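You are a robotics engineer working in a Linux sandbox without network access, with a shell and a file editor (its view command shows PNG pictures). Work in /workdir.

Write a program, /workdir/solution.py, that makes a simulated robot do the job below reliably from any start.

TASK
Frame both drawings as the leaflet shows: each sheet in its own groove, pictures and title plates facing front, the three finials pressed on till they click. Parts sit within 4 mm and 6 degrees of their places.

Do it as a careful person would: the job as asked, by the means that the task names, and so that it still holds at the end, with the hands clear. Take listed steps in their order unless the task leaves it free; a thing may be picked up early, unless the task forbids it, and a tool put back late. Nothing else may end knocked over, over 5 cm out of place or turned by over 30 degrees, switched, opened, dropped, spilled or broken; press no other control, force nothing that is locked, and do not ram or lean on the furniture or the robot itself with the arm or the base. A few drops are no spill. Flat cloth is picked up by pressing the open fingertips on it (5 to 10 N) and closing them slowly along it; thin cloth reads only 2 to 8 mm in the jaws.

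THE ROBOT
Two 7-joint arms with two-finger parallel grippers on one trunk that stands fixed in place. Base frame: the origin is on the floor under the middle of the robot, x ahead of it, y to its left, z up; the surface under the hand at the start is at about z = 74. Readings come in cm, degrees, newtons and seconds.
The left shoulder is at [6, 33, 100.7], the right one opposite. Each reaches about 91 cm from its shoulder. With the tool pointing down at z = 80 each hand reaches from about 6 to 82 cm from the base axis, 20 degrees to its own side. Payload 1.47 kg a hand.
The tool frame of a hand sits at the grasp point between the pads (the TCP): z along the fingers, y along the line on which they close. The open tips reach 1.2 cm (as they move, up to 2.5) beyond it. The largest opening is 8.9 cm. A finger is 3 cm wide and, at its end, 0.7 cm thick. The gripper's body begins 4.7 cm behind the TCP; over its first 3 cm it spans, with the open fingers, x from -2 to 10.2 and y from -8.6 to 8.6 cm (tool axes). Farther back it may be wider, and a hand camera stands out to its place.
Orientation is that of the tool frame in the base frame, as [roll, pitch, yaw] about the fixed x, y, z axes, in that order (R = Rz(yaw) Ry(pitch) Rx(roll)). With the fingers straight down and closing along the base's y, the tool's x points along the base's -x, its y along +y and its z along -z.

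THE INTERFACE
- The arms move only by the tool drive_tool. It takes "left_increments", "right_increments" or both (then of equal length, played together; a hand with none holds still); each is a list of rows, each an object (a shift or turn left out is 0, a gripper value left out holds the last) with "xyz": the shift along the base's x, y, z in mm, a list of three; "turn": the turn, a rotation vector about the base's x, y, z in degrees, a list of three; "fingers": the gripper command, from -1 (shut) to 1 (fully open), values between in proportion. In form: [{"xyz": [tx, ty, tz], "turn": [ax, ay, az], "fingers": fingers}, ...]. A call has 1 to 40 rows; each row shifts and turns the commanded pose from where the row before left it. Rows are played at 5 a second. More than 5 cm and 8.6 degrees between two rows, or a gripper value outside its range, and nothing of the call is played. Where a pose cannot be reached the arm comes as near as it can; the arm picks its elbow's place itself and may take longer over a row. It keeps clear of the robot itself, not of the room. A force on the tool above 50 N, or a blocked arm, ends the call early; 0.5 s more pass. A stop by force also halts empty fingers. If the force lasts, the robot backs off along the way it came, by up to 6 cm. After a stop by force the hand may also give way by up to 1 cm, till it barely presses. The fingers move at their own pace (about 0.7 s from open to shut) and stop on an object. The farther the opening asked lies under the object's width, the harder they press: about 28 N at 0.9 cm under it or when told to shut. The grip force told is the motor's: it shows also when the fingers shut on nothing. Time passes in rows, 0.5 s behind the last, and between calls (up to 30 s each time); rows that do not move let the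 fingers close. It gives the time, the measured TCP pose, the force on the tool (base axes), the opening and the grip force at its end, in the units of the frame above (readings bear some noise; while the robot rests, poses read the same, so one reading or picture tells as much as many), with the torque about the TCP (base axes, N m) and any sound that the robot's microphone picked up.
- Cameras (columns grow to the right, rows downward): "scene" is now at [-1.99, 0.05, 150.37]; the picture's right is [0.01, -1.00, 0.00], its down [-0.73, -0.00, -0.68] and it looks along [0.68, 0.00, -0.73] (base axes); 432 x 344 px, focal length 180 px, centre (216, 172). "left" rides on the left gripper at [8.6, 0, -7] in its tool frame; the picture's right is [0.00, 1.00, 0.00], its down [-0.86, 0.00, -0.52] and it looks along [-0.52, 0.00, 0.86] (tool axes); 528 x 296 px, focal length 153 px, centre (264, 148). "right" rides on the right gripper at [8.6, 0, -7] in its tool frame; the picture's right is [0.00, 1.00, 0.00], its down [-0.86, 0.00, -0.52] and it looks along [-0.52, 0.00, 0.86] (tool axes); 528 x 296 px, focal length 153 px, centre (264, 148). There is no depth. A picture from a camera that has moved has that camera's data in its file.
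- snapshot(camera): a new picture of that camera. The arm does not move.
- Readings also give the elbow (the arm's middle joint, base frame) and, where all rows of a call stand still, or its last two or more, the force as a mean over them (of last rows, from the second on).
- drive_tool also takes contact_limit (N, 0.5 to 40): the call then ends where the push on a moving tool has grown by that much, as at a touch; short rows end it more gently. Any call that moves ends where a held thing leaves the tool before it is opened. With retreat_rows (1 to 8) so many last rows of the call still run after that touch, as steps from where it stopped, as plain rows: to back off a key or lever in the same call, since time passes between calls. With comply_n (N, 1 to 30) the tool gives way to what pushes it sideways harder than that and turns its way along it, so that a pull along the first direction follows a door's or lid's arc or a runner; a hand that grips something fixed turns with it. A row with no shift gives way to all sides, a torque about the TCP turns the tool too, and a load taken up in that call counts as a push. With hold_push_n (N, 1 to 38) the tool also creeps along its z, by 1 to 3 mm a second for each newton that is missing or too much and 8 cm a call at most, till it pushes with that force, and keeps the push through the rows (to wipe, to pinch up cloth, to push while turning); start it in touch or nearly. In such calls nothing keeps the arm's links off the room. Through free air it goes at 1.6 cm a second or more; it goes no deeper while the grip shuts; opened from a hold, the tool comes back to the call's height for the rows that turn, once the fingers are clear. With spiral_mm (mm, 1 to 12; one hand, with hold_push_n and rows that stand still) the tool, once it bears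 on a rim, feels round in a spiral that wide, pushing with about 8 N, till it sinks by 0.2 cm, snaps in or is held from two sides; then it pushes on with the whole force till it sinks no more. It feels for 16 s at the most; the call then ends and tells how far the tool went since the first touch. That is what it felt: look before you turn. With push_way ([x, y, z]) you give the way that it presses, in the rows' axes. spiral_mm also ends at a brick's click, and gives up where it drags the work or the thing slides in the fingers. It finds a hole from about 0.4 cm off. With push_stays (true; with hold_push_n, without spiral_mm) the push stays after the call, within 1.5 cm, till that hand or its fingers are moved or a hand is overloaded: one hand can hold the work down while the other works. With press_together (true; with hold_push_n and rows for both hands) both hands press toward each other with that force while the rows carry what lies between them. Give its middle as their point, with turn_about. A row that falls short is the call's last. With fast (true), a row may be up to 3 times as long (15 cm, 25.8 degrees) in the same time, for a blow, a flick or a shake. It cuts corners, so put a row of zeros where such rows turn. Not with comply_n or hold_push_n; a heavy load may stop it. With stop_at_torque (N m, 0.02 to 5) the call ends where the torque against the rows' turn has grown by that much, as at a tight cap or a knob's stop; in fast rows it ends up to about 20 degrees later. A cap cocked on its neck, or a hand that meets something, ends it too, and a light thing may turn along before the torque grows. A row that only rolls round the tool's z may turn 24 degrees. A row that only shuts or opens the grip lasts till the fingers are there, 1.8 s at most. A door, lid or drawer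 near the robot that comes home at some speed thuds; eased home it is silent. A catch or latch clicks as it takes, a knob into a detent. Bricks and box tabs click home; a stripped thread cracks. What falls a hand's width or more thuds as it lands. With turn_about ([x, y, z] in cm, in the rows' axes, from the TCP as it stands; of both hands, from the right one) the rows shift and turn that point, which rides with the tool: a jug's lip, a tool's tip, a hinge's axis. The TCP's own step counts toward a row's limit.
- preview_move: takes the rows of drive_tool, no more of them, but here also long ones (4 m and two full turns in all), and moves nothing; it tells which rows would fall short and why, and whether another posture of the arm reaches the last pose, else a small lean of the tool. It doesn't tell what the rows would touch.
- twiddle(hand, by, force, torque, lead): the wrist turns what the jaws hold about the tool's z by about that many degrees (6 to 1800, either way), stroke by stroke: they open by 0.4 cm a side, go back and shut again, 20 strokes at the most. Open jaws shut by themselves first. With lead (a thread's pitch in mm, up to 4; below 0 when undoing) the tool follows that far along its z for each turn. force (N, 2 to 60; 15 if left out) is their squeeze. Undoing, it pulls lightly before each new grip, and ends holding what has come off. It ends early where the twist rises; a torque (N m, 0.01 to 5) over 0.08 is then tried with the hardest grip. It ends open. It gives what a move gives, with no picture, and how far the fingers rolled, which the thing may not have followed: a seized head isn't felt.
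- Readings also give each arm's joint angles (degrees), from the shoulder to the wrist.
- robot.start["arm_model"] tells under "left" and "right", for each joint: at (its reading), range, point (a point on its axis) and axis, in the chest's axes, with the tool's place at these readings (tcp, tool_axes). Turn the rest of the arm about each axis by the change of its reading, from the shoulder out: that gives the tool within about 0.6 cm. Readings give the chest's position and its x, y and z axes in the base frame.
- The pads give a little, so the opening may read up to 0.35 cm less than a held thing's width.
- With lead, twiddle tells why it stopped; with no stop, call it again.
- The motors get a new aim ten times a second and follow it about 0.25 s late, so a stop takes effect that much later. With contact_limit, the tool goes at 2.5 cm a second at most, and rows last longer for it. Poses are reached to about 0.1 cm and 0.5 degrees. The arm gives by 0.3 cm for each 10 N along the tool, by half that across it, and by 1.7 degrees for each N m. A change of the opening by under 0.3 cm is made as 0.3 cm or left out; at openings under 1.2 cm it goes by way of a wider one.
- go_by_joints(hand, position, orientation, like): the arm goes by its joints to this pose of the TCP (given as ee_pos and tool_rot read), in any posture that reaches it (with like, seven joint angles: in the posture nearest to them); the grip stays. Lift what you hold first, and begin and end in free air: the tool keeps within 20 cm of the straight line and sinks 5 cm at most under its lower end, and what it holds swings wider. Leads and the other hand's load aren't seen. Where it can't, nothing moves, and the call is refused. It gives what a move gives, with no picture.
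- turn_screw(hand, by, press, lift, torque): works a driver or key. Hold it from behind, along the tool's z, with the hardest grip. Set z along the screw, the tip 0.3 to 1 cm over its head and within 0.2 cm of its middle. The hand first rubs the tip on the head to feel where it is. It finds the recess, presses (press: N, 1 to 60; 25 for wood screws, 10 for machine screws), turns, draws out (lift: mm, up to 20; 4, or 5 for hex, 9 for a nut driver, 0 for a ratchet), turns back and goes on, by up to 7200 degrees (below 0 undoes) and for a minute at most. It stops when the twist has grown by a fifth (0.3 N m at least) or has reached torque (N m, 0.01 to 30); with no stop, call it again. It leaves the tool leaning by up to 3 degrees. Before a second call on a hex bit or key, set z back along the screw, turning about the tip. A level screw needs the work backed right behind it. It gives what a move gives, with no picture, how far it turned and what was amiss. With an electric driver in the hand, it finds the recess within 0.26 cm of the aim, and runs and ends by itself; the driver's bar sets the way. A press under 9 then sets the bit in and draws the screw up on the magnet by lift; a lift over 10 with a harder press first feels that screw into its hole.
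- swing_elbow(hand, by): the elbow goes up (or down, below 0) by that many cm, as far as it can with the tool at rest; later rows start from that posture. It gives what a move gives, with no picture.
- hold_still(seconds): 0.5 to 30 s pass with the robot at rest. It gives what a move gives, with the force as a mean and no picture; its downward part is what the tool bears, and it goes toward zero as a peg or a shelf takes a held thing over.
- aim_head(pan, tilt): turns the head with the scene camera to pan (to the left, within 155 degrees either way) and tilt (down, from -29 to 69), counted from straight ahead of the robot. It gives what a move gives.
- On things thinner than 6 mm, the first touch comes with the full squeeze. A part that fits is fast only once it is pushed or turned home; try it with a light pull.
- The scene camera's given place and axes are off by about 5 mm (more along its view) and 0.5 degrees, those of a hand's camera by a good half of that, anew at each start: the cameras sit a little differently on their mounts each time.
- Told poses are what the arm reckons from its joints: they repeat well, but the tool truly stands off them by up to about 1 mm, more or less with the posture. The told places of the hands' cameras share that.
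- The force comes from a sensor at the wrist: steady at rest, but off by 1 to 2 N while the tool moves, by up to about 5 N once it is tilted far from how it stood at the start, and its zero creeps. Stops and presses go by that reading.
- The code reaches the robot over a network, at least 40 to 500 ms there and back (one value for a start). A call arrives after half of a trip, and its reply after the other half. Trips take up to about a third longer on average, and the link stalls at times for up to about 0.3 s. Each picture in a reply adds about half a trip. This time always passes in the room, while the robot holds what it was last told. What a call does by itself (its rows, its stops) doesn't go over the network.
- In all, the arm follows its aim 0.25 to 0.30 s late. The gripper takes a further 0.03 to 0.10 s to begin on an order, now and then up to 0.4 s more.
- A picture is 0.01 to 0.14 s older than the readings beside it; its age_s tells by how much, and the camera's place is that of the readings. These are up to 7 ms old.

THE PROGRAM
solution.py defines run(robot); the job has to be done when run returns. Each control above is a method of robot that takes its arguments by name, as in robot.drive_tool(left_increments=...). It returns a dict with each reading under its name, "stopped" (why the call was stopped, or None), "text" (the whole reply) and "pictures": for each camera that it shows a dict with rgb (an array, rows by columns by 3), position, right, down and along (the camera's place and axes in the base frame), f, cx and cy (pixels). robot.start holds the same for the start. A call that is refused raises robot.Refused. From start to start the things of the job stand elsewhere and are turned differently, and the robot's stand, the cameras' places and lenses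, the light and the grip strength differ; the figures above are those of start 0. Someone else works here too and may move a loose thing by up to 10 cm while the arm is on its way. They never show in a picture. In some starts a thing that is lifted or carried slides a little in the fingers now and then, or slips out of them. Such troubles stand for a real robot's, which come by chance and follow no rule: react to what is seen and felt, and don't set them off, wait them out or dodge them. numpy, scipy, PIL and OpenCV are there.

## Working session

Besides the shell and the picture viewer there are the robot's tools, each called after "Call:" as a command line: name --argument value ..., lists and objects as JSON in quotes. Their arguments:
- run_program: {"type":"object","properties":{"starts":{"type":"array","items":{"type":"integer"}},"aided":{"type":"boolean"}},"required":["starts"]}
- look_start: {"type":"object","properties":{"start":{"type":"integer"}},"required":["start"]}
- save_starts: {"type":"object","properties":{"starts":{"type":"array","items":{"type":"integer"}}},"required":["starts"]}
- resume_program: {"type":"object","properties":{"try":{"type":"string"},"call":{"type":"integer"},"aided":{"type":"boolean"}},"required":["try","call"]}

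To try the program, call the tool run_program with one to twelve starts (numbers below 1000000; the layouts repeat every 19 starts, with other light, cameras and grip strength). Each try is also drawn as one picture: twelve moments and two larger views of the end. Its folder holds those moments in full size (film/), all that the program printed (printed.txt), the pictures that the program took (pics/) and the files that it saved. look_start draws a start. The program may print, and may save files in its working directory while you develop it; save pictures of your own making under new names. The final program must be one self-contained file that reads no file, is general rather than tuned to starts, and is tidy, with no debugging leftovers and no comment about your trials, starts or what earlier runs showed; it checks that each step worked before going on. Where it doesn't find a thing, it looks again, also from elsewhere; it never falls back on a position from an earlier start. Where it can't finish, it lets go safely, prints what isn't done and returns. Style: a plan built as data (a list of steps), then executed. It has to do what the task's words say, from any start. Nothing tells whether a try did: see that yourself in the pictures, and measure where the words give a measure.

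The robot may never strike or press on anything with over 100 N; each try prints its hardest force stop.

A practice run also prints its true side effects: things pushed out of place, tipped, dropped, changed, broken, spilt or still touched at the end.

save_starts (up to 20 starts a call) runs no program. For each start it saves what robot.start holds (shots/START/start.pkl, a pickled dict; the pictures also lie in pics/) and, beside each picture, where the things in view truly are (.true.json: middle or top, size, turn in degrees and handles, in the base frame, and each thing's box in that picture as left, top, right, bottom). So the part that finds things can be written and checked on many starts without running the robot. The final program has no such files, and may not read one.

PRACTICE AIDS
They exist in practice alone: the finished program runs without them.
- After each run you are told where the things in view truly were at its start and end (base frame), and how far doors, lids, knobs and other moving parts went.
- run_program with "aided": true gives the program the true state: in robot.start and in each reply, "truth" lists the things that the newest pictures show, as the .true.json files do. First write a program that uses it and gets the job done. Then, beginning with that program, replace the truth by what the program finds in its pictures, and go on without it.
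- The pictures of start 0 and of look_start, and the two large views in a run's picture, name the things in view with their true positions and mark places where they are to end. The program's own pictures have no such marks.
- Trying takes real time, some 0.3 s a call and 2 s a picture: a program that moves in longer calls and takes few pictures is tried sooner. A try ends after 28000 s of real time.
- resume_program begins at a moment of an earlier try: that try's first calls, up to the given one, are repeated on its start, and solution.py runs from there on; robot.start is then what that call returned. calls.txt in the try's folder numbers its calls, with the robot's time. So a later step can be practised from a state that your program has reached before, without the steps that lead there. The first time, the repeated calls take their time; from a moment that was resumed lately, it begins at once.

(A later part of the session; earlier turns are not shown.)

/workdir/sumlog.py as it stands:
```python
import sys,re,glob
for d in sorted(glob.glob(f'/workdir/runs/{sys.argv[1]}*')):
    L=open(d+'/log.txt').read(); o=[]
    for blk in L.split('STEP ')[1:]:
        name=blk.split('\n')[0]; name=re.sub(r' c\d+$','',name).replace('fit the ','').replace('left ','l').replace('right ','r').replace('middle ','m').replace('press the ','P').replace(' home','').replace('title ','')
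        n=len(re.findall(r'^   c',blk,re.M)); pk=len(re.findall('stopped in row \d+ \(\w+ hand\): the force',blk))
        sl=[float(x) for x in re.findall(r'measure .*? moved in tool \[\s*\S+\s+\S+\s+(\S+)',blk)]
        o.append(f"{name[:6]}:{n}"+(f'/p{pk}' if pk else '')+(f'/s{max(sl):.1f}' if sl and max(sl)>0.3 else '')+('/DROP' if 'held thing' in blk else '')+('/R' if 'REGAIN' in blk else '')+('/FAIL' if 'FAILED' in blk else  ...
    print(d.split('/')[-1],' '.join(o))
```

Call:
run_program --starts '[107,108,109,110,111,112,113,114,115,116,117,118]'

```text
start 107: the program ran to its end; ended at 1217 s after 664 calls; force stops 0; side effects: none; picture: runs/078_start107/film.png
truly, at the start (base frame, cm): frame plinth middle [59.9, 6.3, 75.2], turned 3.0 degrees; end post middle [64.0, 24.0, 82.9], turned -90.0 degrees; middle post middle [64.0, 18.2, 82.9], turned -90.0 degrees; end post middle [64.1, -30.1, 82.9], turned 91.0 degrees; glazing pane middle [60.5, 34.0, 81.1], turned -90.0 degrees; window mount middle [55.8, 34.0, 81.2], turned -90.0 degrees; pot study middle [51.5, 34.0, 81.1], turned -90.0 degrees; backing board middle [65.0, 34.0, 81.1], turned -90.0 degrees; gold title plate middle [51.5, 24.0, 76.4], turned -90.0 degrees; glazing pane middle [60.8, -40.2, 81.1], turned -89.0 degrees; window mount middle [56.1, -40.3, 81.2], turned -89.0 degrees; leaf study middle [51.8, -40.4, 81.1], turned -89.0 degrees; backing board middle [65.3, -40.1, 81.1], turned -89.0 degrees; silver title plate middle [51.6, -30.4, 76.4], turned -89.0 degrees; top rail middle [62.0, -24.3, 77.2], turned 1.0 degrees; finial middle [57.0, 24.0, 77.3], turned -90.0 degrees
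truly, at the end (base frame, cm): frame plinth middle [52.1, -3.2, 75.2], turned -89.0 degrees; end post middle [53.4, 9.0, 83.5], turned -90.0 degrees; middle post middle [53.6, -3.2, 83.5], turned -90.0 degrees; end post middle [53.7, -15.4, 83.5], turned 91.0 degrees; glazing pane middle [52.5, 3.0, 83.2], turned -89.0 degrees; window mount middle [53.2, 3.0, 83.2], turned -89.0 degrees; pot study middle [53.8, 3.0, 83.2], turned -89.0 degrees; gold title plate middle [48.9, 2.8, 76.8], turned -89.0 degrees; glazing pane middle [52.7, -9.3, 83.2], turned -89.0 degrees; window mount middle [53.3, -9.3, 83.2], turned -89.0 degrees; leaf study middle [53.9, -9.3, 83.2], turned -89.0 degrees; silver title plate middle [49.1, -9.3, 76.8], turned -89.0 degrees; top rail middle [53.6, -3.2, 90.6], turned -89.0 degrees; finial middle [53.4, 9.0, 92.7], turned -112.0 degrees; finial middle [53.6, -3.2, 92.7], turned -89.0 degrees; finial middle [53.7, -15.4, 92.7], turned -89.0 degrees
set the plinth ready: the plinth could not be gripped
fit the left post: the left hand lost what it held
fit the left post: the left post is not to be found
fit the left mount: the left hand lost what it held
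The frame is built.
calls 664 views 156 cpu 183

start 108: the program ran to its end; ended at 860 s after 505 calls; force stops 0; side effects: none; picture: runs/078_start108/film.png
truly, at the start (base frame, cm): frame plinth middle [57.0, 4.2, 75.2], turned -8.0 degrees; end post middle [64.0, 24.0, 82.9], turned -90.0 degrees; middle post middle [64.0, 18.2, 82.9], turned -90.0 degrees; end post middle [64.0, -28.0, 82.9], turned 90.0 degrees; glazing pane middle [60.5, 34.0, 81.1], turned -90.0 degrees; window mount middle [55.8, 34.0, 81.2], turned -90.0 degrees; pot study middle [51.5, 34.0, 81.1], turned -90.0 degrees; backing board middle [65.0, 34.0, 81.1], turned -90.0 degrees; gold title plate middle [51.5, 24.0, 76.4], turned -90.0 degrees; glazing pane middle [60.5, -38.0, 81.1], turned -90.0 degrees; window mount middle [55.8, -38.0, 81.2], turned -90.0 degrees; leaf study middle [51.5, -38.0, 81.1], turned -90.0 degrees; backing board middle [65.0, -38.0, 81.1], turned -90.0 degrees; silver title plate middle [51.5, -28.0, 76.4], turned -90.0 degrees; top rail middle [62.0, -22.1, 77.2], turned 0.0 degrees; finial middle [56.7, 22.6, 76.7], turned 49.0 degrees
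truly, at the end (base frame, cm): frame plinth middle [52.0, -1.9, 75.2], turned -88.0 degrees; end post middle [53.0, 10.3, 83.5], turned -88.0 degrees; middle post middle [53.4, -1.9, 83.5], turned -88.0 degrees; end post middle [53.8, -14.1, 83.5], turned 92.0 degrees; glazing pane middle [52.3, 4.1, 83.2], turned -88.0 degrees; window mount middle [52.9, 4.1, 83.2], turned -88.0 degrees; pot study middle [53.5, 4.2, 83.2], turned -88.0 degrees; gold title plate middle [48.7, 4.1, 76.8], turned -88.0 degrees; glazing pane middle [52.7, -8.0, 83.2], turned -88.0 degrees; window mount middle [53.3, -8.0, 83.2], turned -88.0 degrees; leaf study middle [53.9, -8.0, 83.2], turned -88.0 degrees; silver title plate middle [49.1, -8.1, 76.8], turned -88.0 degrees; top rail middle [53.5, -2.0, 90.6], turned -88.0 degrees; finial middle [53.0, 10.3, 92.7], turned 73.0 degrees
fit the left title plate: the plinth is not where it was
The frame is built.
calls 505 views 112 cpu 267

start 109: the program ran to its end; ended at 854 s after 508 calls; force stops 0; side effects: none; picture: runs/078_start109/film.png
truly, at the start (base frame, cm): frame plinth middle [59.7, -3.0, 75.2], turned 8.0 degrees; end post middle [63.3, 24.7, 82.9], turned -93.0 degrees; middle post middle [62.9, 19.0, 82.9], turned -93.0 degrees; end post middle [62.7, -28.5, 82.9], turned 94.0 degrees; glazing pane middle [60.4, 34.9, 81.1], turned -93.0 degrees; window mount middle [55.7, 35.2, 81.2], turned -93.0 degrees; pot study middle [51.4, 35.5, 81.1], turned -93.0 degrees; backing board middle [64.9, 34.7, 81.1], turned -93.0 degrees; gold title plate middle [50.8, 25.5, 76.4], turned -93.0 degrees; glazing pane middle [60.0, -38.7, 81.1], turned -86.0 degrees; window mount middle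 [55.3, -39.1, 81.2], turned -86.0 degrees; leaf study middle [51.0, -39.4, 81.1], turned -86.0 degrees; backing board middle [64.5, -38.4, 81.1], turned -86.0 degrees; silver title plate middle [50.3, -29.4, 76.4], turned -86.0 degrees; top rail middle [60.3, -22.8, 77.2], turned 4.0 degrees; finial middle [58.0, 23.9, 76.7], turned -136.0 degrees
truly, at the end (base frame, cm): frame plinth middle [51.1, -1.8, 75.2], turned -88.0 degrees; end post middle [52.0, 10.4, 83.5], turned -88.0 degrees; middle post middle [52.5, -1.8, 83.5], turned -88.0 degrees; end post middle [52.9, -13.9, 83.5], turned 92.0 degrees; glazing pane middle [51.3, 4.4, 83.2], turned -88.0 degrees; window mount middle [51.9, 4.3, 83.2], turned -88.0 degrees; pot study middle [52.5, 4.3, 83.2], turned -88.0 degrees; gold title plate middle [47.7, 4.1, 76.8], turned -88.0 degrees; glazing pane middle [51.8, -7.8, 83.2], turned -88.0 degrees; window mount middle [52.4, -7.8, 83.2], turned -88.0 degrees; leaf study middle [53.0, -7.8, 83.2], turned -88.0 degrees; silver title plate middle [48.1, -8.0, 76.8], turned -88.0 degrees; top rail middle [52.5, -1.8, 90.6], turned -88.0 degrees; finial middle [52.0, 10.4, 92.7], turned -53.0 degrees
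set the plinth ready: the plinth is not where it was
fit the left title plate: the plinth is not where it was
The frame is built.
calls 508 views 112 cpu 83

start 110: the program ran to its end; ended at 945 s after 560 calls; force stops 0; side effects: none; picture: runs/078_start110/film.png
truly, at the start (base frame, cm): frame plinth middle [57.7, -5.6, 75.2], turned -17.0 degrees; end post middle [63.9, 27.1, 82.9], turned -88.0 degrees; middle post middle [64.2, 21.3, 82.9], turned -88.0 degrees; end post middle [63.2, -29.5, 82.9], turned 93.0 degrees; glazing pane middle [60.1, 37.0, 81.1], turned -88.0 degrees; window mount middle [55.4, 36.8, 81.2], turned -88.0 degrees; pot study middle [51.1, 36.6, 81.1], turned -88.0 degrees; backing board middle [64.6, 37.1, 81.1], turned -88.0 degrees; gold title plate middle [51.5, 26.6, 76.4], turned -88.0 degrees; glazing pane middle [60.2, -39.7, 81.1], turned -87.0 degrees; window mount middle [55.5, -39.9, 81.2], turned -87.0 degrees; leaf study middle [51.2, -40.1, 81.1], turned -87.0 degrees; backing board middle [64.7, -39.4, 81.1], turned -87.0 degrees; silver title plate middle [50.7, -30.1, 76.4], turned -87.0 degrees; top rail middle [60.9, -23.7, 77.2], turned 3.0 degrees; finial middle [58.5, 28.5, 76.7], turned 38.0 degrees
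truly, at the end (base frame, cm): frame plinth middle [51.2, -1.3, 75.2], turned -89.0 degrees; end post middle [52.4, 10.9, 83.5], turned -89.0 degrees; middle post middle [52.6, -1.2, 83.5], turned -89.0 degrees; end post middle [52.8, -13.4, 83.5], turned 91.0 degrees; glazing pane middle [51.5, 4.8, 83.2], turned -89.0 degrees; window mount middle [52.2, 4.8, 83.2], turned -89.0 degrees; pot study middle [52.8, 4.8, 83.2], turned -89.0 degrees; gold title plate middle [48.0, 4.7, 76.8], turned -89.0 degrees; glazing pane middle [51.8, -7.3, 83.2], turned -89.0 degrees; window mount middle [52.4, -7.3, 83.2], turned -89.0 degrees; leaf study middle [53.0, -7.3, 83.2], turned -89.0 degrees; silver title plate middle [48.2, -7.4, 76.8], turned -88.0 degrees; top rail middle [52.6, -1.3, 90.6], turned -89.0 degrees; finial middle [52.6, -1.2, 92.7], turned 162.0 degrees; finial middle [52.4, 10.9, 92.7], turned 105.0 degrees; finial middle [52.8, -13.4, 92.7], turned -73.0 degrees
The frame is built.
calls 560 views 117 cpu 377

start 111: the program ran to its end; ended at 922 s after 550 calls; force stops 0; side effects: none; picture: runs/078_start111/film.png
truly, at the start (base frame, cm): frame plinth middle [58.6, -7.4, 75.2], turned -145.0 degrees; end post middle [64.1, 20.7, 82.9], turned -89.0 degrees; middle post middle [64.2, 14.9, 82.9], turned -89.0 degrees; end post middle [64.0, -33.0, 82.9], turned 90.0 degrees; glazing pane middle [60.5, 30.6, 81.1], turned -89.0 degrees; window mount middle [55.8, 30.5, 81.2], turned -89.0 degrees; pot study middle [51.5, 30.5, 81.1], turned -89.0 degrees; backing board middle [65.0, 30.7, 81.1], turned -89.0 degrees; gold title plate middle [51.6, 20.5, 76.4], turned -89.0 degrees; glazing pane middle [60.5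, -43.0, 81.1], turned -90.0 degrees; window mount middle [55.8, -43.0, 81.2], turned -90.0 degrees; leaf study middle [51.5, -43.0, 81.1], turned -90.0 degrees; backing board middle [65.0, -43.0, 81.1], turned -90.0 degrees; silver title plate middle [51.5, -33.0, 76.4], turned -90.0 degrees; top rail middle [62.0, -27.1, 77.2], turned 0.0 degrees; finial middle [58.7, 22.8, 76.7], turned 40.0 degrees
truly, at the end (base frame, cm): frame plinth middle [52.0, -6.2, 75.2], turned -94.0 degrees; end post middle [54.3, 5.9, 83.5], turned -95.0 degrees; middle post middle [53.3, -6.3, 83.5], turned -95.0 degrees; end post middle [52.5, -18.4, 83.5], turned 87.0 degrees; glazing pane middle [52.8, 0.0, 83.2], turned -94.0 degrees; window mount middle [53.5, -0.2, 83.2], turned -94.0 degrees; pot study middle [54.1, -0.3, 83.2], turned -94.0 degrees; gold title plate middle [49.3, 0.1, 76.8], turned -94.0 degrees; glazing pane middle [52.0, -12.3, 83.2], turned -94.0 degrees; window mount middle [52.6, -12.3, 83.2], turned -94.0 degrees; leaf study middle [53.2, -12.4, 83.2], turned -94.0 degrees; silver title plate middle [48.4, -12.0, 76.8], turned -94.0 degrees; top rail middle [53.4, -6.3, 90.6], turned -94.0 degrees; finial middle [54.3, 5.9, 92.7], turned -76.0 degrees; blue drape middle [61.4, 51.4, 75.8], its own corners [[58.1, 52.7, 74.1], [51.6, 45.3, 75.9], [67.4, 50.2, 74.1], [63.4, 59.7, 74.1]], 28% lying open
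The frame is built.
calls 550 views 120 cpu 302

start 112: the program ran to its end; ended at 948 s after 519 calls; force stops 0; side effects: none; picture: runs/078_start112/film.png
truly, at the start (base frame, cm): frame plinth middle [67.4, -5.2, 75.2], turned 44.0 degrees; end post middle [69.0, 19.0, 82.9], turned -90.0 degrees; middle post middle [69.0, 13.2, 82.9], turned -90.0 degrees; end post middle [68.9, -33.1, 82.9], turned 92.0 degrees; glazing pane middle [65.5, 29.0, 81.1], turned -90.0 degrees; window mount middle [60.8, 29.0, 81.2], turned -90.0 degrees; pot study middle [56.5, 29.0, 81.1], turned -90.0 degrees; backing board middle [70.0, 29.0, 81.1], turned -90.0 degrees; gold title plate middle [56.5, 19.0, 76.4], turned -90.0 degrees; glazing pane middle [65.7, -43.1, 81.1], turned -88.0 degrees; window mount middle [61.0, -43.3, 81.2], turned -88.0 degrees; leaf study middle [56.7, -43.4, 81.1], turned -88.0 degrees; backing board middle [70.2, -43.0, 81.1], turned -88.0 degrees; silver title plate middle [56.4, -33.4, 76.4], turned -88.0 degrees; top rail middle [66.7, -27.2, 77.2], turned 2.0 degrees; finial middle [62.0, 19.0, 77.3], turned -90.0 degrees
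truly, at the end (base frame, cm): frame plinth middle [54.3, -7.1, 75.2], turned -88.0 degrees; end post middle [55.3, 5.1, 83.5], turned -88.0 degrees; middle post middle [55.7, -7.1, 83.5], turned -88.0 degrees; end post middle [56.2, -19.2, 83.5], turned 92.0 degrees; glazing pane middle [54.6, -1.0, 83.2], turned -88.0 degrees; window mount middle [55.2, -1.0, 83.2], turned -88.0 degrees; pot study middle [55.8, -1.0, 83.2], turned -88.0 degrees; backing board middle [56.5, -0.9, 83.2], turned -88.0 degrees; gold title plate middle [51.0, -1.1, 76.8], turned -88.0 degrees; glazing pane middle [55.0, -13.2, 83.2], turned -88.0 degrees; window mount middle [55.6, -13.2, 83.2], turned -88.0 degrees; leaf study middle [56.2, -13.2, 83.2], turned -88.0 degrees; backing board middle [56.9, -13.2, 83.2], turned -88.0 degrees; silver title plate middle [51.4, -13.3, 76.8], turned -88.0 degrees; top rail middle [55.7, -7.1, 90.6], turned -88.0 degrees; finial middle [55.3, 5.1, 92.7], turned -150.0 degrees
The frame is built.
calls 519 views 113 cpu 255

start 113: the program ran to its end; ended at 1612 s after 727 calls; force stops 0; side effects: none; picture: runs/078_start113/film.png
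truly, at the start (base frame, cm): frame plinth middle [60.9, 2.1, 75.2], turned -62.0 degrees; end post middle [64.0, 29.0, 82.9], turned -90.0 degrees; middle post middle [55.5, 47.7, 82.6], turned 56.0 degrees; end post middle [63.9, -25.0, 82.9], turned 89.0 degrees; glazing pane middle [60.5, 39.0, 81.1], turned -90.0 degrees; window mount middle [55.8, 39.0, 81.2], turned -90.0 degrees; pot study middle [51.5, 39.0, 81.1], turned -90.0 degrees; backing board middle [65.0, 39.0, 81.1], turned -90.0 degrees; gold title plate middle [51.5, 29.0, 76.4], turned -90.0 degrees; glazing pane middle [60.2, -35.0, 81.1], turned -91.0 degrees; window mount middle [55.6, -34.9, 81.2], turned -91.0 degrees; leaf study middle [51.2, -34.8, 81.1], turned -91.0 degrees; backing board middle [64.7, -35.1, 81.1], turned -91.0 degrees; silver title plate middle [51.4, -24.8, 76.4], turned -91.0 degrees; top rail middle [62.0, -19.1, 77.2], turned -1.0 degrees; finial middle [58.9, 27.6, 76.7], turned 29.0 degrees
truly, at the end (base frame, cm): frame plinth middle [51.7, 2.0, 75.2], turned -88.0 degrees; end post middle [52.7, 14.3, 83.5], turned -89.0 degrees; middle post middle [53.1, 2.1, 83.5], turned -88.0 degrees; end post middle [53.6, -10.1, 83.5], turned 93.0 degrees; glazing pane middle [51.9, 8.1, 83.2], turned -88.0 degrees; window mount middle [52.6, 8.1, 83.2], turned -88.0 degrees; pot study middle [53.2, 8.2, 83.2], turned -88.0 degrees; gold title plate middle [48.4, 8.0, 76.8], turned -88.0 degrees; glazing pane middle [52.4, -4.2, 83.2], turned -88.0 degrees; window mount middle [53.1, -4.1, 83.2], turned -88.0 degrees; leaf study middle [53.6, -4.0, 83.2], turned -88.0 degrees; silver title plate middle [48.8, -4.2, 76.8], turned -88.0 degrees; top rail middle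 [53.1, 2.0, 90.6], turned -88.0 degrees; finial middle [52.7, 14.3, 92.7], turned -52.0 degrees; finial middle [53.1, 2.1, 92.7], turned 135.0 degrees
fit the left mount: the left hand lost what it held
fit the left mount: the left mount does not come to lie well
fit the middle finial: the middle finial is not where it was
fit the middle finial: the middle finial cannot be taken as it lies
fit the middle finial: the left hand lost what it held
The frame is built.
calls 727 views 158 cpu 382

start 114: the program ran to its end; ended at 833 s after 522 calls; force stops 0; side effects: none; picture: runs/078_start114/film.png
truly, at the start (base frame, cm): frame plinth middle [64.2, 3.3, 75.2], turned -112.0 degrees; end post middle [69.0, 29.0, 82.9], turned -90.0 degrees; middle post middle [69.0, 23.2, 82.9], turned -90.0 degrees; end post middle [66.8, -41.7, 82.6], turned -72.0 degrees; glazing pane middle [65.5, 39.0, 81.1], turned -90.0 degrees; window mount middle [60.8, 39.0, 81.2], turned -90.0 degrees; pot study middle [56.5, 39.0, 81.1], turned -90.0 degrees; backing board middle [70.0, 39.0, 81.1], turned -90.0 degrees; gold title plate middle [56.5, 29.0, 76.4], turned -90.0 degrees; glazing pane middle [65.5, -33.0, 81.1], turned -90.0 degrees; window mount middle [60.8, -33.0, 81.2], turned -90.0 degrees; leaf study middle [56.5, -33.0, 81.1], turned -90.0 degrees; backing board middle [70.0, -33.0, 81.1], turned -90.0 degrees; silver title plate middle [56.5, -23.0, 76.4], turned -90.0 degrees; top rail middle [67.0, -17.1, 77.2], turned 0.0 degrees; finial middle [62.0, 29.0, 77.3], turned -90.0 degrees
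truly, at the end (base frame, cm): frame plinth middle [54.1, 2.9, 75.2], turned -90.0 degrees; end post middle [55.6, 15.1, 83.5], turned -90.0 degrees; middle post middle [55.5, 2.9, 83.5], turned -90.0 degrees; end post middle [55.5, -9.3, 83.5], turned 91.0 degrees; glazing pane middle [54.6, 9.0, 83.2], turned -90.0 degrees; window mount middle [55.2, 9.0, 83.2], turned -90.0 degrees; pot study middle [55.9, 9.0, 83.2], turned -90.0 degrees; gold title plate middle [51.0, 9.0, 76.8], turned -91.0 degrees; glazing pane middle [54.6, -3.2, 83.2], turned -90.0 degrees; window mount middle [55.2, -3.2, 83.2], turned -90.0 degrees; leaf study middle [55.8, -3.2, 83.2], turned -90.0 degrees; silver title plate middle [51.0, -3.2, 76.8], turned -90.0 degrees; top rail middle [55.6, 2.9, 90.6], turned -90.0 degrees; finial middle [55.6, 15.1, 92.7], turned -90.0 degrees; finial middle [55.5, 2.9, 92.7], turned -92.0 degrees; finial middle [55.5, -9.3, 92.7], turned 171.0 degrees
The frame is built.
calls 522 views 113 cpu 208

start 115: the program ran to its end; ended at 847 s after 505 calls; force stops 0; side effects: none; picture: runs/078_start115/film.png
truly, at the start (base frame, cm): frame plinth middle [64.6, -6.8, 75.2], turned -65.0 degrees; end post middle [64.0, 19.0, 82.9], turned -90.0 degrees; middle post middle [64.0, 13.2, 82.9], turned -90.0 degrees; end post middle [64.0, -33.0, 82.9], turned 90.0 degrees; glazing pane middle [60.5, 29.0, 81.1], turned -90.0 degrees; window mount middle [55.8, 29.0, 81.2], turned -90.0 degrees; pot study middle [51.5, 29.0, 81.1], turned -90.0 degrees; backing board middle [65.0, 29.0, 81.1], turned -90.0 degrees; gold title plate middle [51.5, 19.0, 76.4], turned -90.0 degrees; glazing pane middle [60.5, -43.0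, 81.1], turned -90.0 degrees; window mount middle [55.8, -43.0, 81.2], turned -90.0 degrees; leaf study middle [51.5, -43.0, 81.1], turned -90.0 degrees; backing board middle [65.0, -43.0, 81.1], turned -90.0 degrees; silver title plate middle [51.5, -33.0, 76.4], turned -90.0 degrees; top rail middle [62.0, -27.1, 77.2], turned 0.0 degrees; finial middle [57.0, 19.0, 77.3], turned -90.0 degrees
truly, at the end (base frame, cm): frame plinth middle [52.1, -7.2, 75.2], turned -86.0 degrees; end post middle [52.6, 5.0, 83.5], turned -87.0 degrees; middle post middle [53.5, -7.1, 83.5], turned 93.0 degrees; end post middle [54.3, -19.3, 83.5], turned 94.0 degrees; glazing pane middle [52.1, -1.1, 83.2], turned -86.0 degrees; window mount middle [52.8, -1.0, 83.2], turned -86.0 degrees; pot study middle [53.4, -1.0, 83.2], turned -86.0 degrees; gold title plate middle [48.5, -1.4, 76.8], turned -86.0 degrees; glazing pane middle [53.0, -13.2, 83.2], turned -86.0 degrees; window mount middle [53.6, -13.2, 83.2], turned -86.0 degrees; leaf study middle [54.2, -13.1, 83.2], turned -86.0 degrees; silver title plate middle [49.4, -13.5, 76.8], turned -86.0 degrees; top rail middle [53.5, -7.1, 90.6], turned -86.0 degrees; finial middle [52.6, 5.0, 92.7], turned -146.0 degrees; finial middle [53.5, -7.1, 92.7], turned -85.0 degrees; blue drape middle [61.4, 51.4, 75.8], its own corners [[58.1, 52.7, 74.1], [51.6, 45.3, 75.9], [67.4, 50.2, 74.1], [63.4, 59.7, 74.1]], 28% lying open
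The frame is built.
calls 505 views 111 cpu 113

start 116: the program ran to its end; ended at 728 s after 490 calls; force stops 0; side effects: none; picture: runs/078_start116/film.png
truly, at the start (base frame, cm): frame plinth middle [57.7, -1.2, 75.2], turned -174.0 degrees; end post middle [64.0, 29.0, 82.9], turned -90.0 degrees; middle post middle [64.0, 23.2, 82.9], turned -90.0 degrees; end post middle [64.0, -23.0, 82.9], turned 90.0 degrees; glazing pane middle [60.5, 39.0, 81.1], turned -90.0 degrees; window mount middle [55.8, 39.0, 81.2], turned -90.0 degrees; pot study middle [51.5, 39.0, 81.1], turned -90.0 degrees; backing board middle [65.0, 39.0, 81.1], turned -90.0 degrees; gold title plate middle [51.5, 29.0, 76.4], turned -90.0 degrees; glazing pane middle [60.5, -33.0, 81.1], turned -90.0 degrees; window mount middle [55.8, -33.0, 81.2], turned -90.0 degrees; leaf study middle [51.5, -33.0, 81.1], turned -90.0 degrees; backing board middle [65.0, -33.0, 81.1], turned -90.0 degrees; silver title plate middle [51.5, -23.0, 76.4], turned -90.0 degrees; top rail middle [62.0, -17.1, 77.2], turned 0.0 degrees; finial middle [57.0, 29.0, 77.3], turned -90.0 degrees
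truly, at the end (base frame, cm): frame plinth middle [51.9, 3.2, 75.2], turned -92.0 degrees; end post middle [53.7, 15.4, 83.5], turned -92.0 degrees; middle post middle [53.3, 3.2, 83.5], turned -93.0 degrees; end post middle [52.8, -9.1, 83.5], turned 88.0 degrees; glazing pane middle [52.6, 9.3, 83.2], turned -92.0 degrees; window mount middle [53.2, 9.3, 83.2], turned -92.0 degrees; pot study middle [53.9, 9.3, 83.2], turned -92.0 degrees; gold title plate middle [48.9, 9.4, 76.8], turned -92.0 degrees; glazing pane middle [52.1, -2.8, 83.2], turned -92.0 degrees; window mount middle [52.7, -3.0, 83.2], turned -92.0 degrees; leaf study middle [53.4, -2.9, 83.2], turned -92.0 degrees; silver title plate middle [48.5, -2.8, 76.8], turned -92.0 degrees; top rail middle [53.3, 3.2, 90.6], turned 88.0 degrees; finial middle [53.3, 3.2, 92.7], turned -122.0 degrees
set the plinth ready: the plinth is not where it was
The frame is built.
calls 490 views 109 cpu 58

start 117: the program ran to its end; ended at 957 s after 538 calls; force stops 0; side effects: none; picture: runs/078_start117/film.png
truly, at the start (base frame, cm): frame plinth middle [63.2, 10.7, 75.2], turned 164.0 degrees; end post middle [68.3, 35.9, 82.9], turned -91.0 degrees; middle post middle [68.2, 30.1, 82.9], turned -91.0 degrees; end post middle [72.7, -30.2, 76.9], turned 133.0 degrees; glazing pane middle [65.0, 46.0, 81.1], turned -91.0 degrees; window mount middle [60.3, 46.1, 81.2], turned -91.0 degrees; pot study middle [56.0, 46.2, 81.1], turned -91.0 degrees; backing board middle [69.5, 45.9, 81.1], turned -91.0 degrees; gold title plate middle [55.8, 36.2, 76.4], turned -91.0 degrees; glazing pane middle [65.5, -28.0, 81.1], turned -90.0 degrees; window mount middle [60.8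, -28.0, 81.2], turned -90.0 degrees; leaf study middle [56.5, -28.0, 81.1], turned -90.0 degrees; backing board middle [69.7, -28.0, 81.1], turned -90.0 degrees; silver title plate middle [56.5, -18.0, 76.4], turned -90.0 degrees; top rail middle [67.0, -12.1, 77.2], turned 0.0 degrees; finial middle [61.3, 36.1, 77.3], turned -91.0 degrees
truly, at the end (base frame, cm): frame plinth middle [53.9, 8.9, 75.2], turned -90.0 degrees; end post middle [55.4, 21.1, 83.5], turned -91.0 degrees; middle post middle [55.4, 8.9, 83.5], turned -90.0 degrees; end post middle [55.3, -3.3, 83.5], turned 89.0 degrees; glazing pane middle [54.5, 15.1, 83.2], turned -90.0 degrees; window mount middle [55.1, 14.9, 83.2], turned -90.0 degrees; pot study middle [55.7, 15.0, 83.2], turned -90.0 degrees; gold title plate middle [50.8, 15.1, 76.8], turned -91.0 degrees; glazing pane middle [54.4, 2.8, 83.2], turned -90.0 degrees; window mount middle [55.0, 2.8, 83.2], turned -90.0 degrees; leaf study middle [55.6, 2.8, 83.2], turned -90.0 degrees; silver title plate middle [50.8, 2.9, 76.8], turned -90.0 degrees; top rail middle [55.3, 8.9, 90.6], turned 90.0 degrees; finial middle [55.3, -3.3, 92.7], turned -57.0 degrees
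The frame is built.
calls 538 views 118 cpu 398

start 118: the program ran to its end; ended at 989 s after 540 calls; force stops 0; side effects: none; picture: runs/078_start118/film.png
truly, at the start (base frame, cm): frame plinth middle [63.1, 2.8, 75.2], turned -90.0 degrees; end post middle [73.2, 57.2, 75.8], turned -98.0 degrees; middle post middle [69.0, 23.2, 82.9], turned -90.0 degrees; end post middle [68.7, -23.3, 82.9], turned 89.0 degrees; glazing pane middle [65.5, 39.0, 81.1], turned -90.0 degrees; window mount middle [60.8, 39.0, 81.2], turned -90.0 degrees; pot study middle [56.5, 39.0, 81.1], turned -90.0 degrees; backing board middle [70.0, 39.0, 81.1], turned -90.0 degrees; gold title plate middle [56.5, 29.0, 76.4], turned -90.0 degrees; glazing pane middle [65.1, -33.3, 81.1], turned -91.0 degrees; window mount middle [60.4, -33.3, 81.2], turned -91.0 degrees; leaf study middle [56.1, -33.2, 81.1], turned -91.0 degrees; backing board middle [69.6, -33.4, 81.1], turned -91.0 degrees; silver title plate middle [56.2, -23.2, 76.4], turned -91.0 degrees; top rail middle [66.7, -17.4, 77.2], turned -1.0 degrees; finial middle [62.0, 29.0, 77.3], turned -90.0 degrees
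truly, at the end (base frame, cm): frame plinth middle [54.0, 2.8, 75.2], turned -90.0 degrees; end post middle [55.4, 15.0, 83.5], turned -90.0 degrees; middle post middle [55.4, 2.7, 83.5], turned -90.0 degrees; end post middle [55.4, -9.4, 83.5], turned 90.0 degrees; glazing pane middle [54.5, 8.8, 83.2], turned -90.0 degrees; window mount middle [55.1, 8.8, 83.2], turned -90.0 degrees; pot study middle [55.7, 8.8, 83.2], turned -90.0 degrees; gold title plate middle [50.9, 8.8, 76.8], turned -90.0 degrees; glazing pane middle [54.5, -3.4, 83.2], turned -90.0 degrees; window mount middle [55.1, -3.4, 83.2], turned -90.0 degrees; leaf study middle [55.8, -3.4, 83.2], turned -90.0 degrees; silver title plate middle [50.9, -3.3, 76.8], turned -90.0 degrees; top rail middle [55.5, 2.7, 90.6], turned -90.0 degrees
The frame is built.
calls 540 views 117 cpu 342
```

```bash
cd /workdir; python3 sumlog.py 078 2>/dev/null | cut -c1-220 | head -70; cat mont.py | head -20; ls runs/078_start107 runs/078_start107/film | grep -v "^v[0-9]\|^state" 
```

```text
078_start107 find t:23 set th:28/p1/R lpost:67/DROP/R/FAIL rpost:20/p1 mpost:21/p1 lpost:47/p2 lbacki:20/p1 rbacki:22/p1 ldrawi:25/p1 rdrawi:21 lmount:42/DROP/R rmount:21 lpane:21 rpane:21 top ra:19 rfinia:26/p1 lfinia:2
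078_start108 find t:23 set th:10 lpost:21/p1 rpost:21/p1 mpost:21/p1 lbacki:20/p1 rbacki:21/p1 ldrawi:21 rdrawi:21 lmount:21 rmount:22 lpane:22 rpane:21 top ra:19 rfinia:26/p2 lfinia:47/p3 mfinia:27/p2 lplate:27/p3/R rpl
078_start109 find t:23 set th:22/DROP/R lpost:21/p1 rpost:21/p1 mpost:21/p1 lbacki:20/p1 rbacki:24/p2 ldrawi:21 rdrawi:21 lmount:22 rmount:22 lpane:21 rpane:21 top ra:19 rfinia:27/p2 lfinia:33/p1 mfinia:27/p2 lplate:29/p
078_start110 find t:23 set th:9 lpost:21/p1 rpost:24/p2 mpost:27/p3 lbacki:20/p1 rbacki:21/p1 ldrawi:22 rdrawi:21 lmount:21 rmount:22 lpane:21/s0.4 rpane:21 top ra:19 rfinia:26/p2 lfinia:49/p2 mfinia:49/p4 lplate:24/p3 r
078_start111 find t:23 set th:19/p1 lpost:21/p1 rpost:21/p1 mpost:21/p1 lbacki:20/p1 rbacki:21/p1 ldrawi:21 rdrawi:21 lmount:22 rmount:21 lpane:21 rpane:22 top ra:19 rfinia:26/p2 lfinia:48/p2 mfinia:34/p1 lplate:24/p3 rp
078_start112 find t:23 set th:11 lpost:21/p1 rpost:24/p2 mpost:21/p1 lbacki:20/p1 rbacki:21/p1 ldrawi:22 rdrawi:21 lmount:21 rmount:21 lpane:21/s1.2 rpane:22/s1.5 top ra:19 rfinia:33/p2 lfinia:28/p2 mfinia:47/p2 lplate:2
078_start113 find t:23 set th:9 lpost:21/p1 rpost:21/p1 mpost:25/p1 lbacki:20/p1 rbacki:21/p1 ldrawi:21/s1.3 rdrawi:21/s0.9 lmount:128/p10/s0.9/DROP/R rmount:22 lpane:21/s0.9 rpane:21 top ra:19 rfinia:26/p2 lfinia:32/p1 
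078_start114 find t:23 set th:9 lpost:20/p1 rpost:25/p1 mpost:22/p1 lbacki:20/p1/s0.4 rbacki:21/p1 ldrawi:21 rdrawi:24/p1 lmount:22 rmount:21 lpane:21 rpane:25/p1 top ra:19 rfinia:46/p3 lfinia:29/p2 mfinia:27/p2 lplate:3
078_start115 find t:23 set th:10 lpost:22/p1 rpost:21/p1 mpost:21/p1 lbacki:20/p1 rbacki:22/p1 ldrawi:21 rdrawi:21 lmount:22 rmount:21 lpane:21 rpane:22 top ra:19 rfinia:26/p2 lfinia:28/p2 mfinia:26/p2 lplate:26/p4 rplat
078_start116 find t:23 set th:21/DROP/R lpost:20/p1 rpost:24/p2 mpost:21/p1 lbacki:20/p1 rbacki:21/p1 ldrawi:21 rdrawi:21 lmount:22 rmount:21 lpane:21 rpane:21 top ra:19 rfinia:26/p2 lfinia:26/p1 mfinia:27/p2 lplate:24/p
078_start117 find t:24 set th:20/DROP lpost:20/p1 rpost:40/p2 mpost:21/p1 lbacki:20/p1 rbacki:21/p1 ldrawi:21 rdrawi:21 lmount:21 rmount:22 lpane:21 rpane:21 top ra:19 rfinia:46/p3 lfinia:29/p2 mfinia:28/p2 lplate:25/p3 
078_start118 find t:23 set th:9 lpost:45/p4 rpost:21/p1 mpost:24/p2 lbacki:20/p1 rbacki:22/p1 ldrawi:21 rdrawi:21 lmount:21 rmount:21 lpane:22 rpane:22 top ra:19 rfinia:26/p2 lfinia:29/p2 mfinia:49/p3 lplate:25/p3 rplate
import sys
from PIL import Image, ImageDraw
# usage: mont.py out cols scale file[:box[:rot]] ...
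out,cols,sc=sys.argv[1],int(sys.argv[2]),float(sys.argv[3])
ims=[]
for a in sys.argv[4:]:
    p=a.split(':'); im=Image.open(p[0]).convert('RGB')
    if len(p)>1 and p[1]: im=im.crop(tuple(map(int,p[1].split(','))))
    if len(p)>2: im=im.rotate(int(p[2]),expand=True)
    im=im.resize((int(im.width*sc),int(im.height*sc)),Image.BICUBIC)
    ImageDraw.Draw(im).text((4,4),p[0].split('/')[-1],fill='red'); ims.append(im)
w=max(i.width for i in ims);h=max(i.height for i in ims)
W=Image.new('RGB',(cols*w,-(-len(ims)//cols)*h))
for i,im in enumerate(ims): W.paste(im,((i%cols)*w,(i//cols)*h))
W.save(out)
runs/078_start107:
calls.txt
film
film.png
log.txt
pics
printed.txt
solution.py
start.pkl

runs/078_start107/film:
00_0s.png
01_47s.png
02_156s.png
03_223s.png
04_400s.png
05_556s.png
06_638s.png
07_683s.png
08_812s.png
09_887s.png
10_1100s.png
11_1217s.png
```

View /workdir/runs/078_start113/film.png

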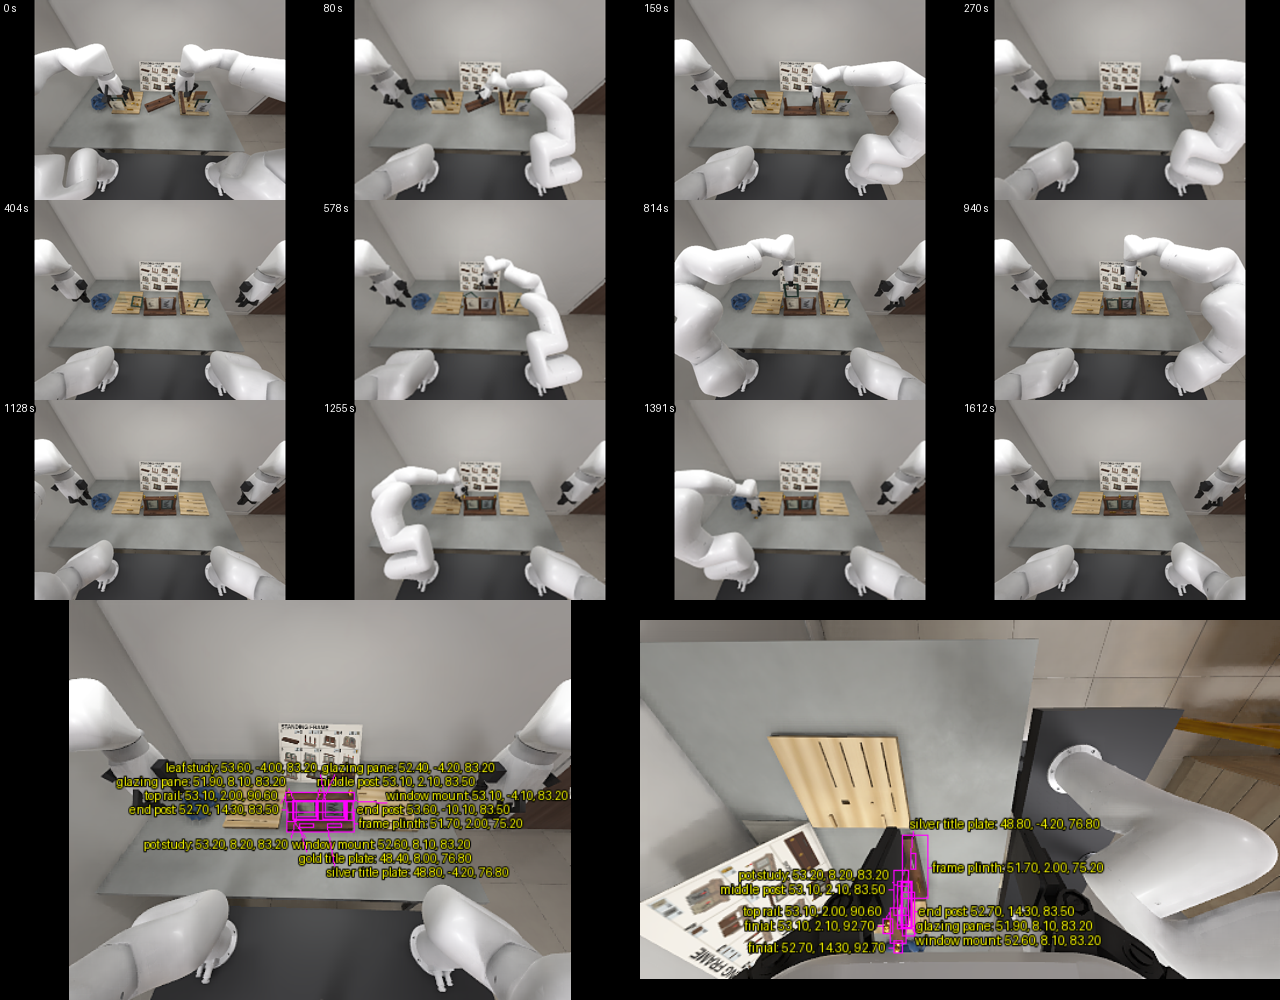

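```bash
cd /workdir && python3 sumlog.py 078 2>/dev/null | sed 's/.*rfinia/rfinia/' | cut -c1-200; for s in 108 109; do echo == $s; awk '/STEP fit the left title plate/{f=1} f' runs/078_start$s/log.txt | grep -v "^   c" | cut -c1-150 | head -16; done; for s in 109 116 117; do grep -n "thud\|left the tool" runs/078_start$s/log.txt | cut -c1-170; done
```

```text
rfinia:26/p1 lfinia:27/p1 mfinia:26/p2 lplate:24/p3 rplate:24/p3 take t:2
rfinia:26/p2 lfinia:47/p3 mfinia:27/p2 lplate:27/p3/R rplate:23/p3 take t:1
rfinia:27/p2 lfinia:33/p1 mfinia:27/p2 lplate:29/p4/R rplate:23/p3 take t:1
rfinia:26/p2 lfinia:49/p2 mfinia:49/p4 lplate:24/p3 rplate:40/p10 take t:1
rfinia:26/p2 lfinia:48/p2 mfinia:34/p1 lplate:24/p3 rplate:44/p5 take t:2
rfinia:33/p2 lfinia:28/p2 mfinia:47/p2 lplate:24/p4 rplate:25/p3 take t:1
rfinia:26/p2 lfinia:32/p1 mfinia:19/R/FAIL mfinia:74/p4/DROP/R lplate:28/p5 rplate:24/p2 take t:2
rfinia:46/p3 lfinia:29/p2 mfinia:27/p2 lplate:30/p6 rplate:24/p3 take t:1
rfinia:26/p2 lfinia:28/p2 mfinia:26/p2 lplate:26/p4 rplate:42/p4 take t:2
rfinia:26/p2 lfinia:26/p1 mfinia:27/p2 lplate:24/p4 rplate:25/p3 take t:1
rfinia:46/p3 lfinia:29/p2 mfinia:28/p2 lplate:25/p3 rplate:22/p3 take t:1
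rfinia:26/p2 lfinia:29/p2 mfinia:49/p3 lplate:25/p3 rplate:24/p3 take t:1
== 108
STEP fit the left title plate c446
 choose_carry right cost 30.7 hold 3 w 5.6 cam -180 lean 16 -> -178 16 False [9.4s]
 anchor left rack share 0.67 len 208 at [62.17 27.96 75.82] 0.2  [0.1s]
 presence left title plate 0.66 [0.0s]
 anchor plinth share 0.60 len 295 at [52.19 -2.02 76.45] -88.1  [0.3s]
 measure left title plate moved in tool [-0.   -0.1   0.01  0.04 -0.24  0.13] over seat [ 0.18 -0.22  5.46  0.18  0.18]  [0.4s]
 anchor plinth share 0.55 len 276 at [52.32 -2.16 76.36] -88.1  [0.4s]
 measure left title plate moved in tool [ 0.    0.    0.   -0.02 -0.03 -0.08] over seat [-0.22 -0.08  2.1   0.26  0.22]  [0.6s]
 insert_plate left title plate height 0.12 gap 1.29 [0.8s]
 !anchor: the plinth is not where it was
 seated left title plate share 0.77 len 24 off [-0.19 -0.12  0.14] 0.9
 REGAIN
 find_stand left rack True [62.17 27.96 75.82] 0.2 [0.6s]
 find_stand right rack True [ 62.02 -31.93  75.86] -0.0 [0.7s]
 find_stand plinth True [52.32 -2.16 76.36] -88.1 [0.5s]
DONE fit the left title plate
== 109
STEP fit the left title plate c446
 choose_carry right cost 30.9 hold 3 w 5.6 cam 177 lean 16 -> -178 16 False [10.2s]
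 anchor left rack share 0.70 len 215 at [61.74 29.03 75.84] -3.2  [0.1s]
 presence left title plate 0.76 [0.0s]
 anchor plinth share 0.61 len 304 at [51.31 -1.79 76.44] -87.8  [0.3s]
 measure left title plate moved in tool [ 0.    0.01  0.01  0.02 -0.09  0.08] over seat [-0.08 -0.22  5.44 -0.    0.02]  [0.5s]
 anchor plinth share 0.58 len 279 at [51.34 -1.7  76.43] -87.8  [0.3s]
 measure left title plate moved in tool [-0.02 -0.01 -0.04 -0.03 -0.14 -0.13] over seat [ 0.12 -0.06  2.04  0.16  0.04]  [0.5s]
 insert_plate left title plate height 0.17 gap 1.27 [0.7s]
 !anchor: the plinth is not where it was
 seated left title plate share 0.82 len 27 off [ 0.04 -0.13  0.3 ] 0.5
 REGAIN
  PREVIEW c475 n18 right hand would fall short: row 16, 17 (row 16: the arm would meet the robot's body; short by 1.7 cm and 3.0 degrees; another post
 find_stand left rack True [61.74 29.03 75.84] -3.2 [0.6s]
 find_stand right rack True [ 61.1  -32.53  75.87] 4.0 [0.6s]
 find_stand plinth True [51.34 -1.7  76.43] -87.8 [0.5s]
```

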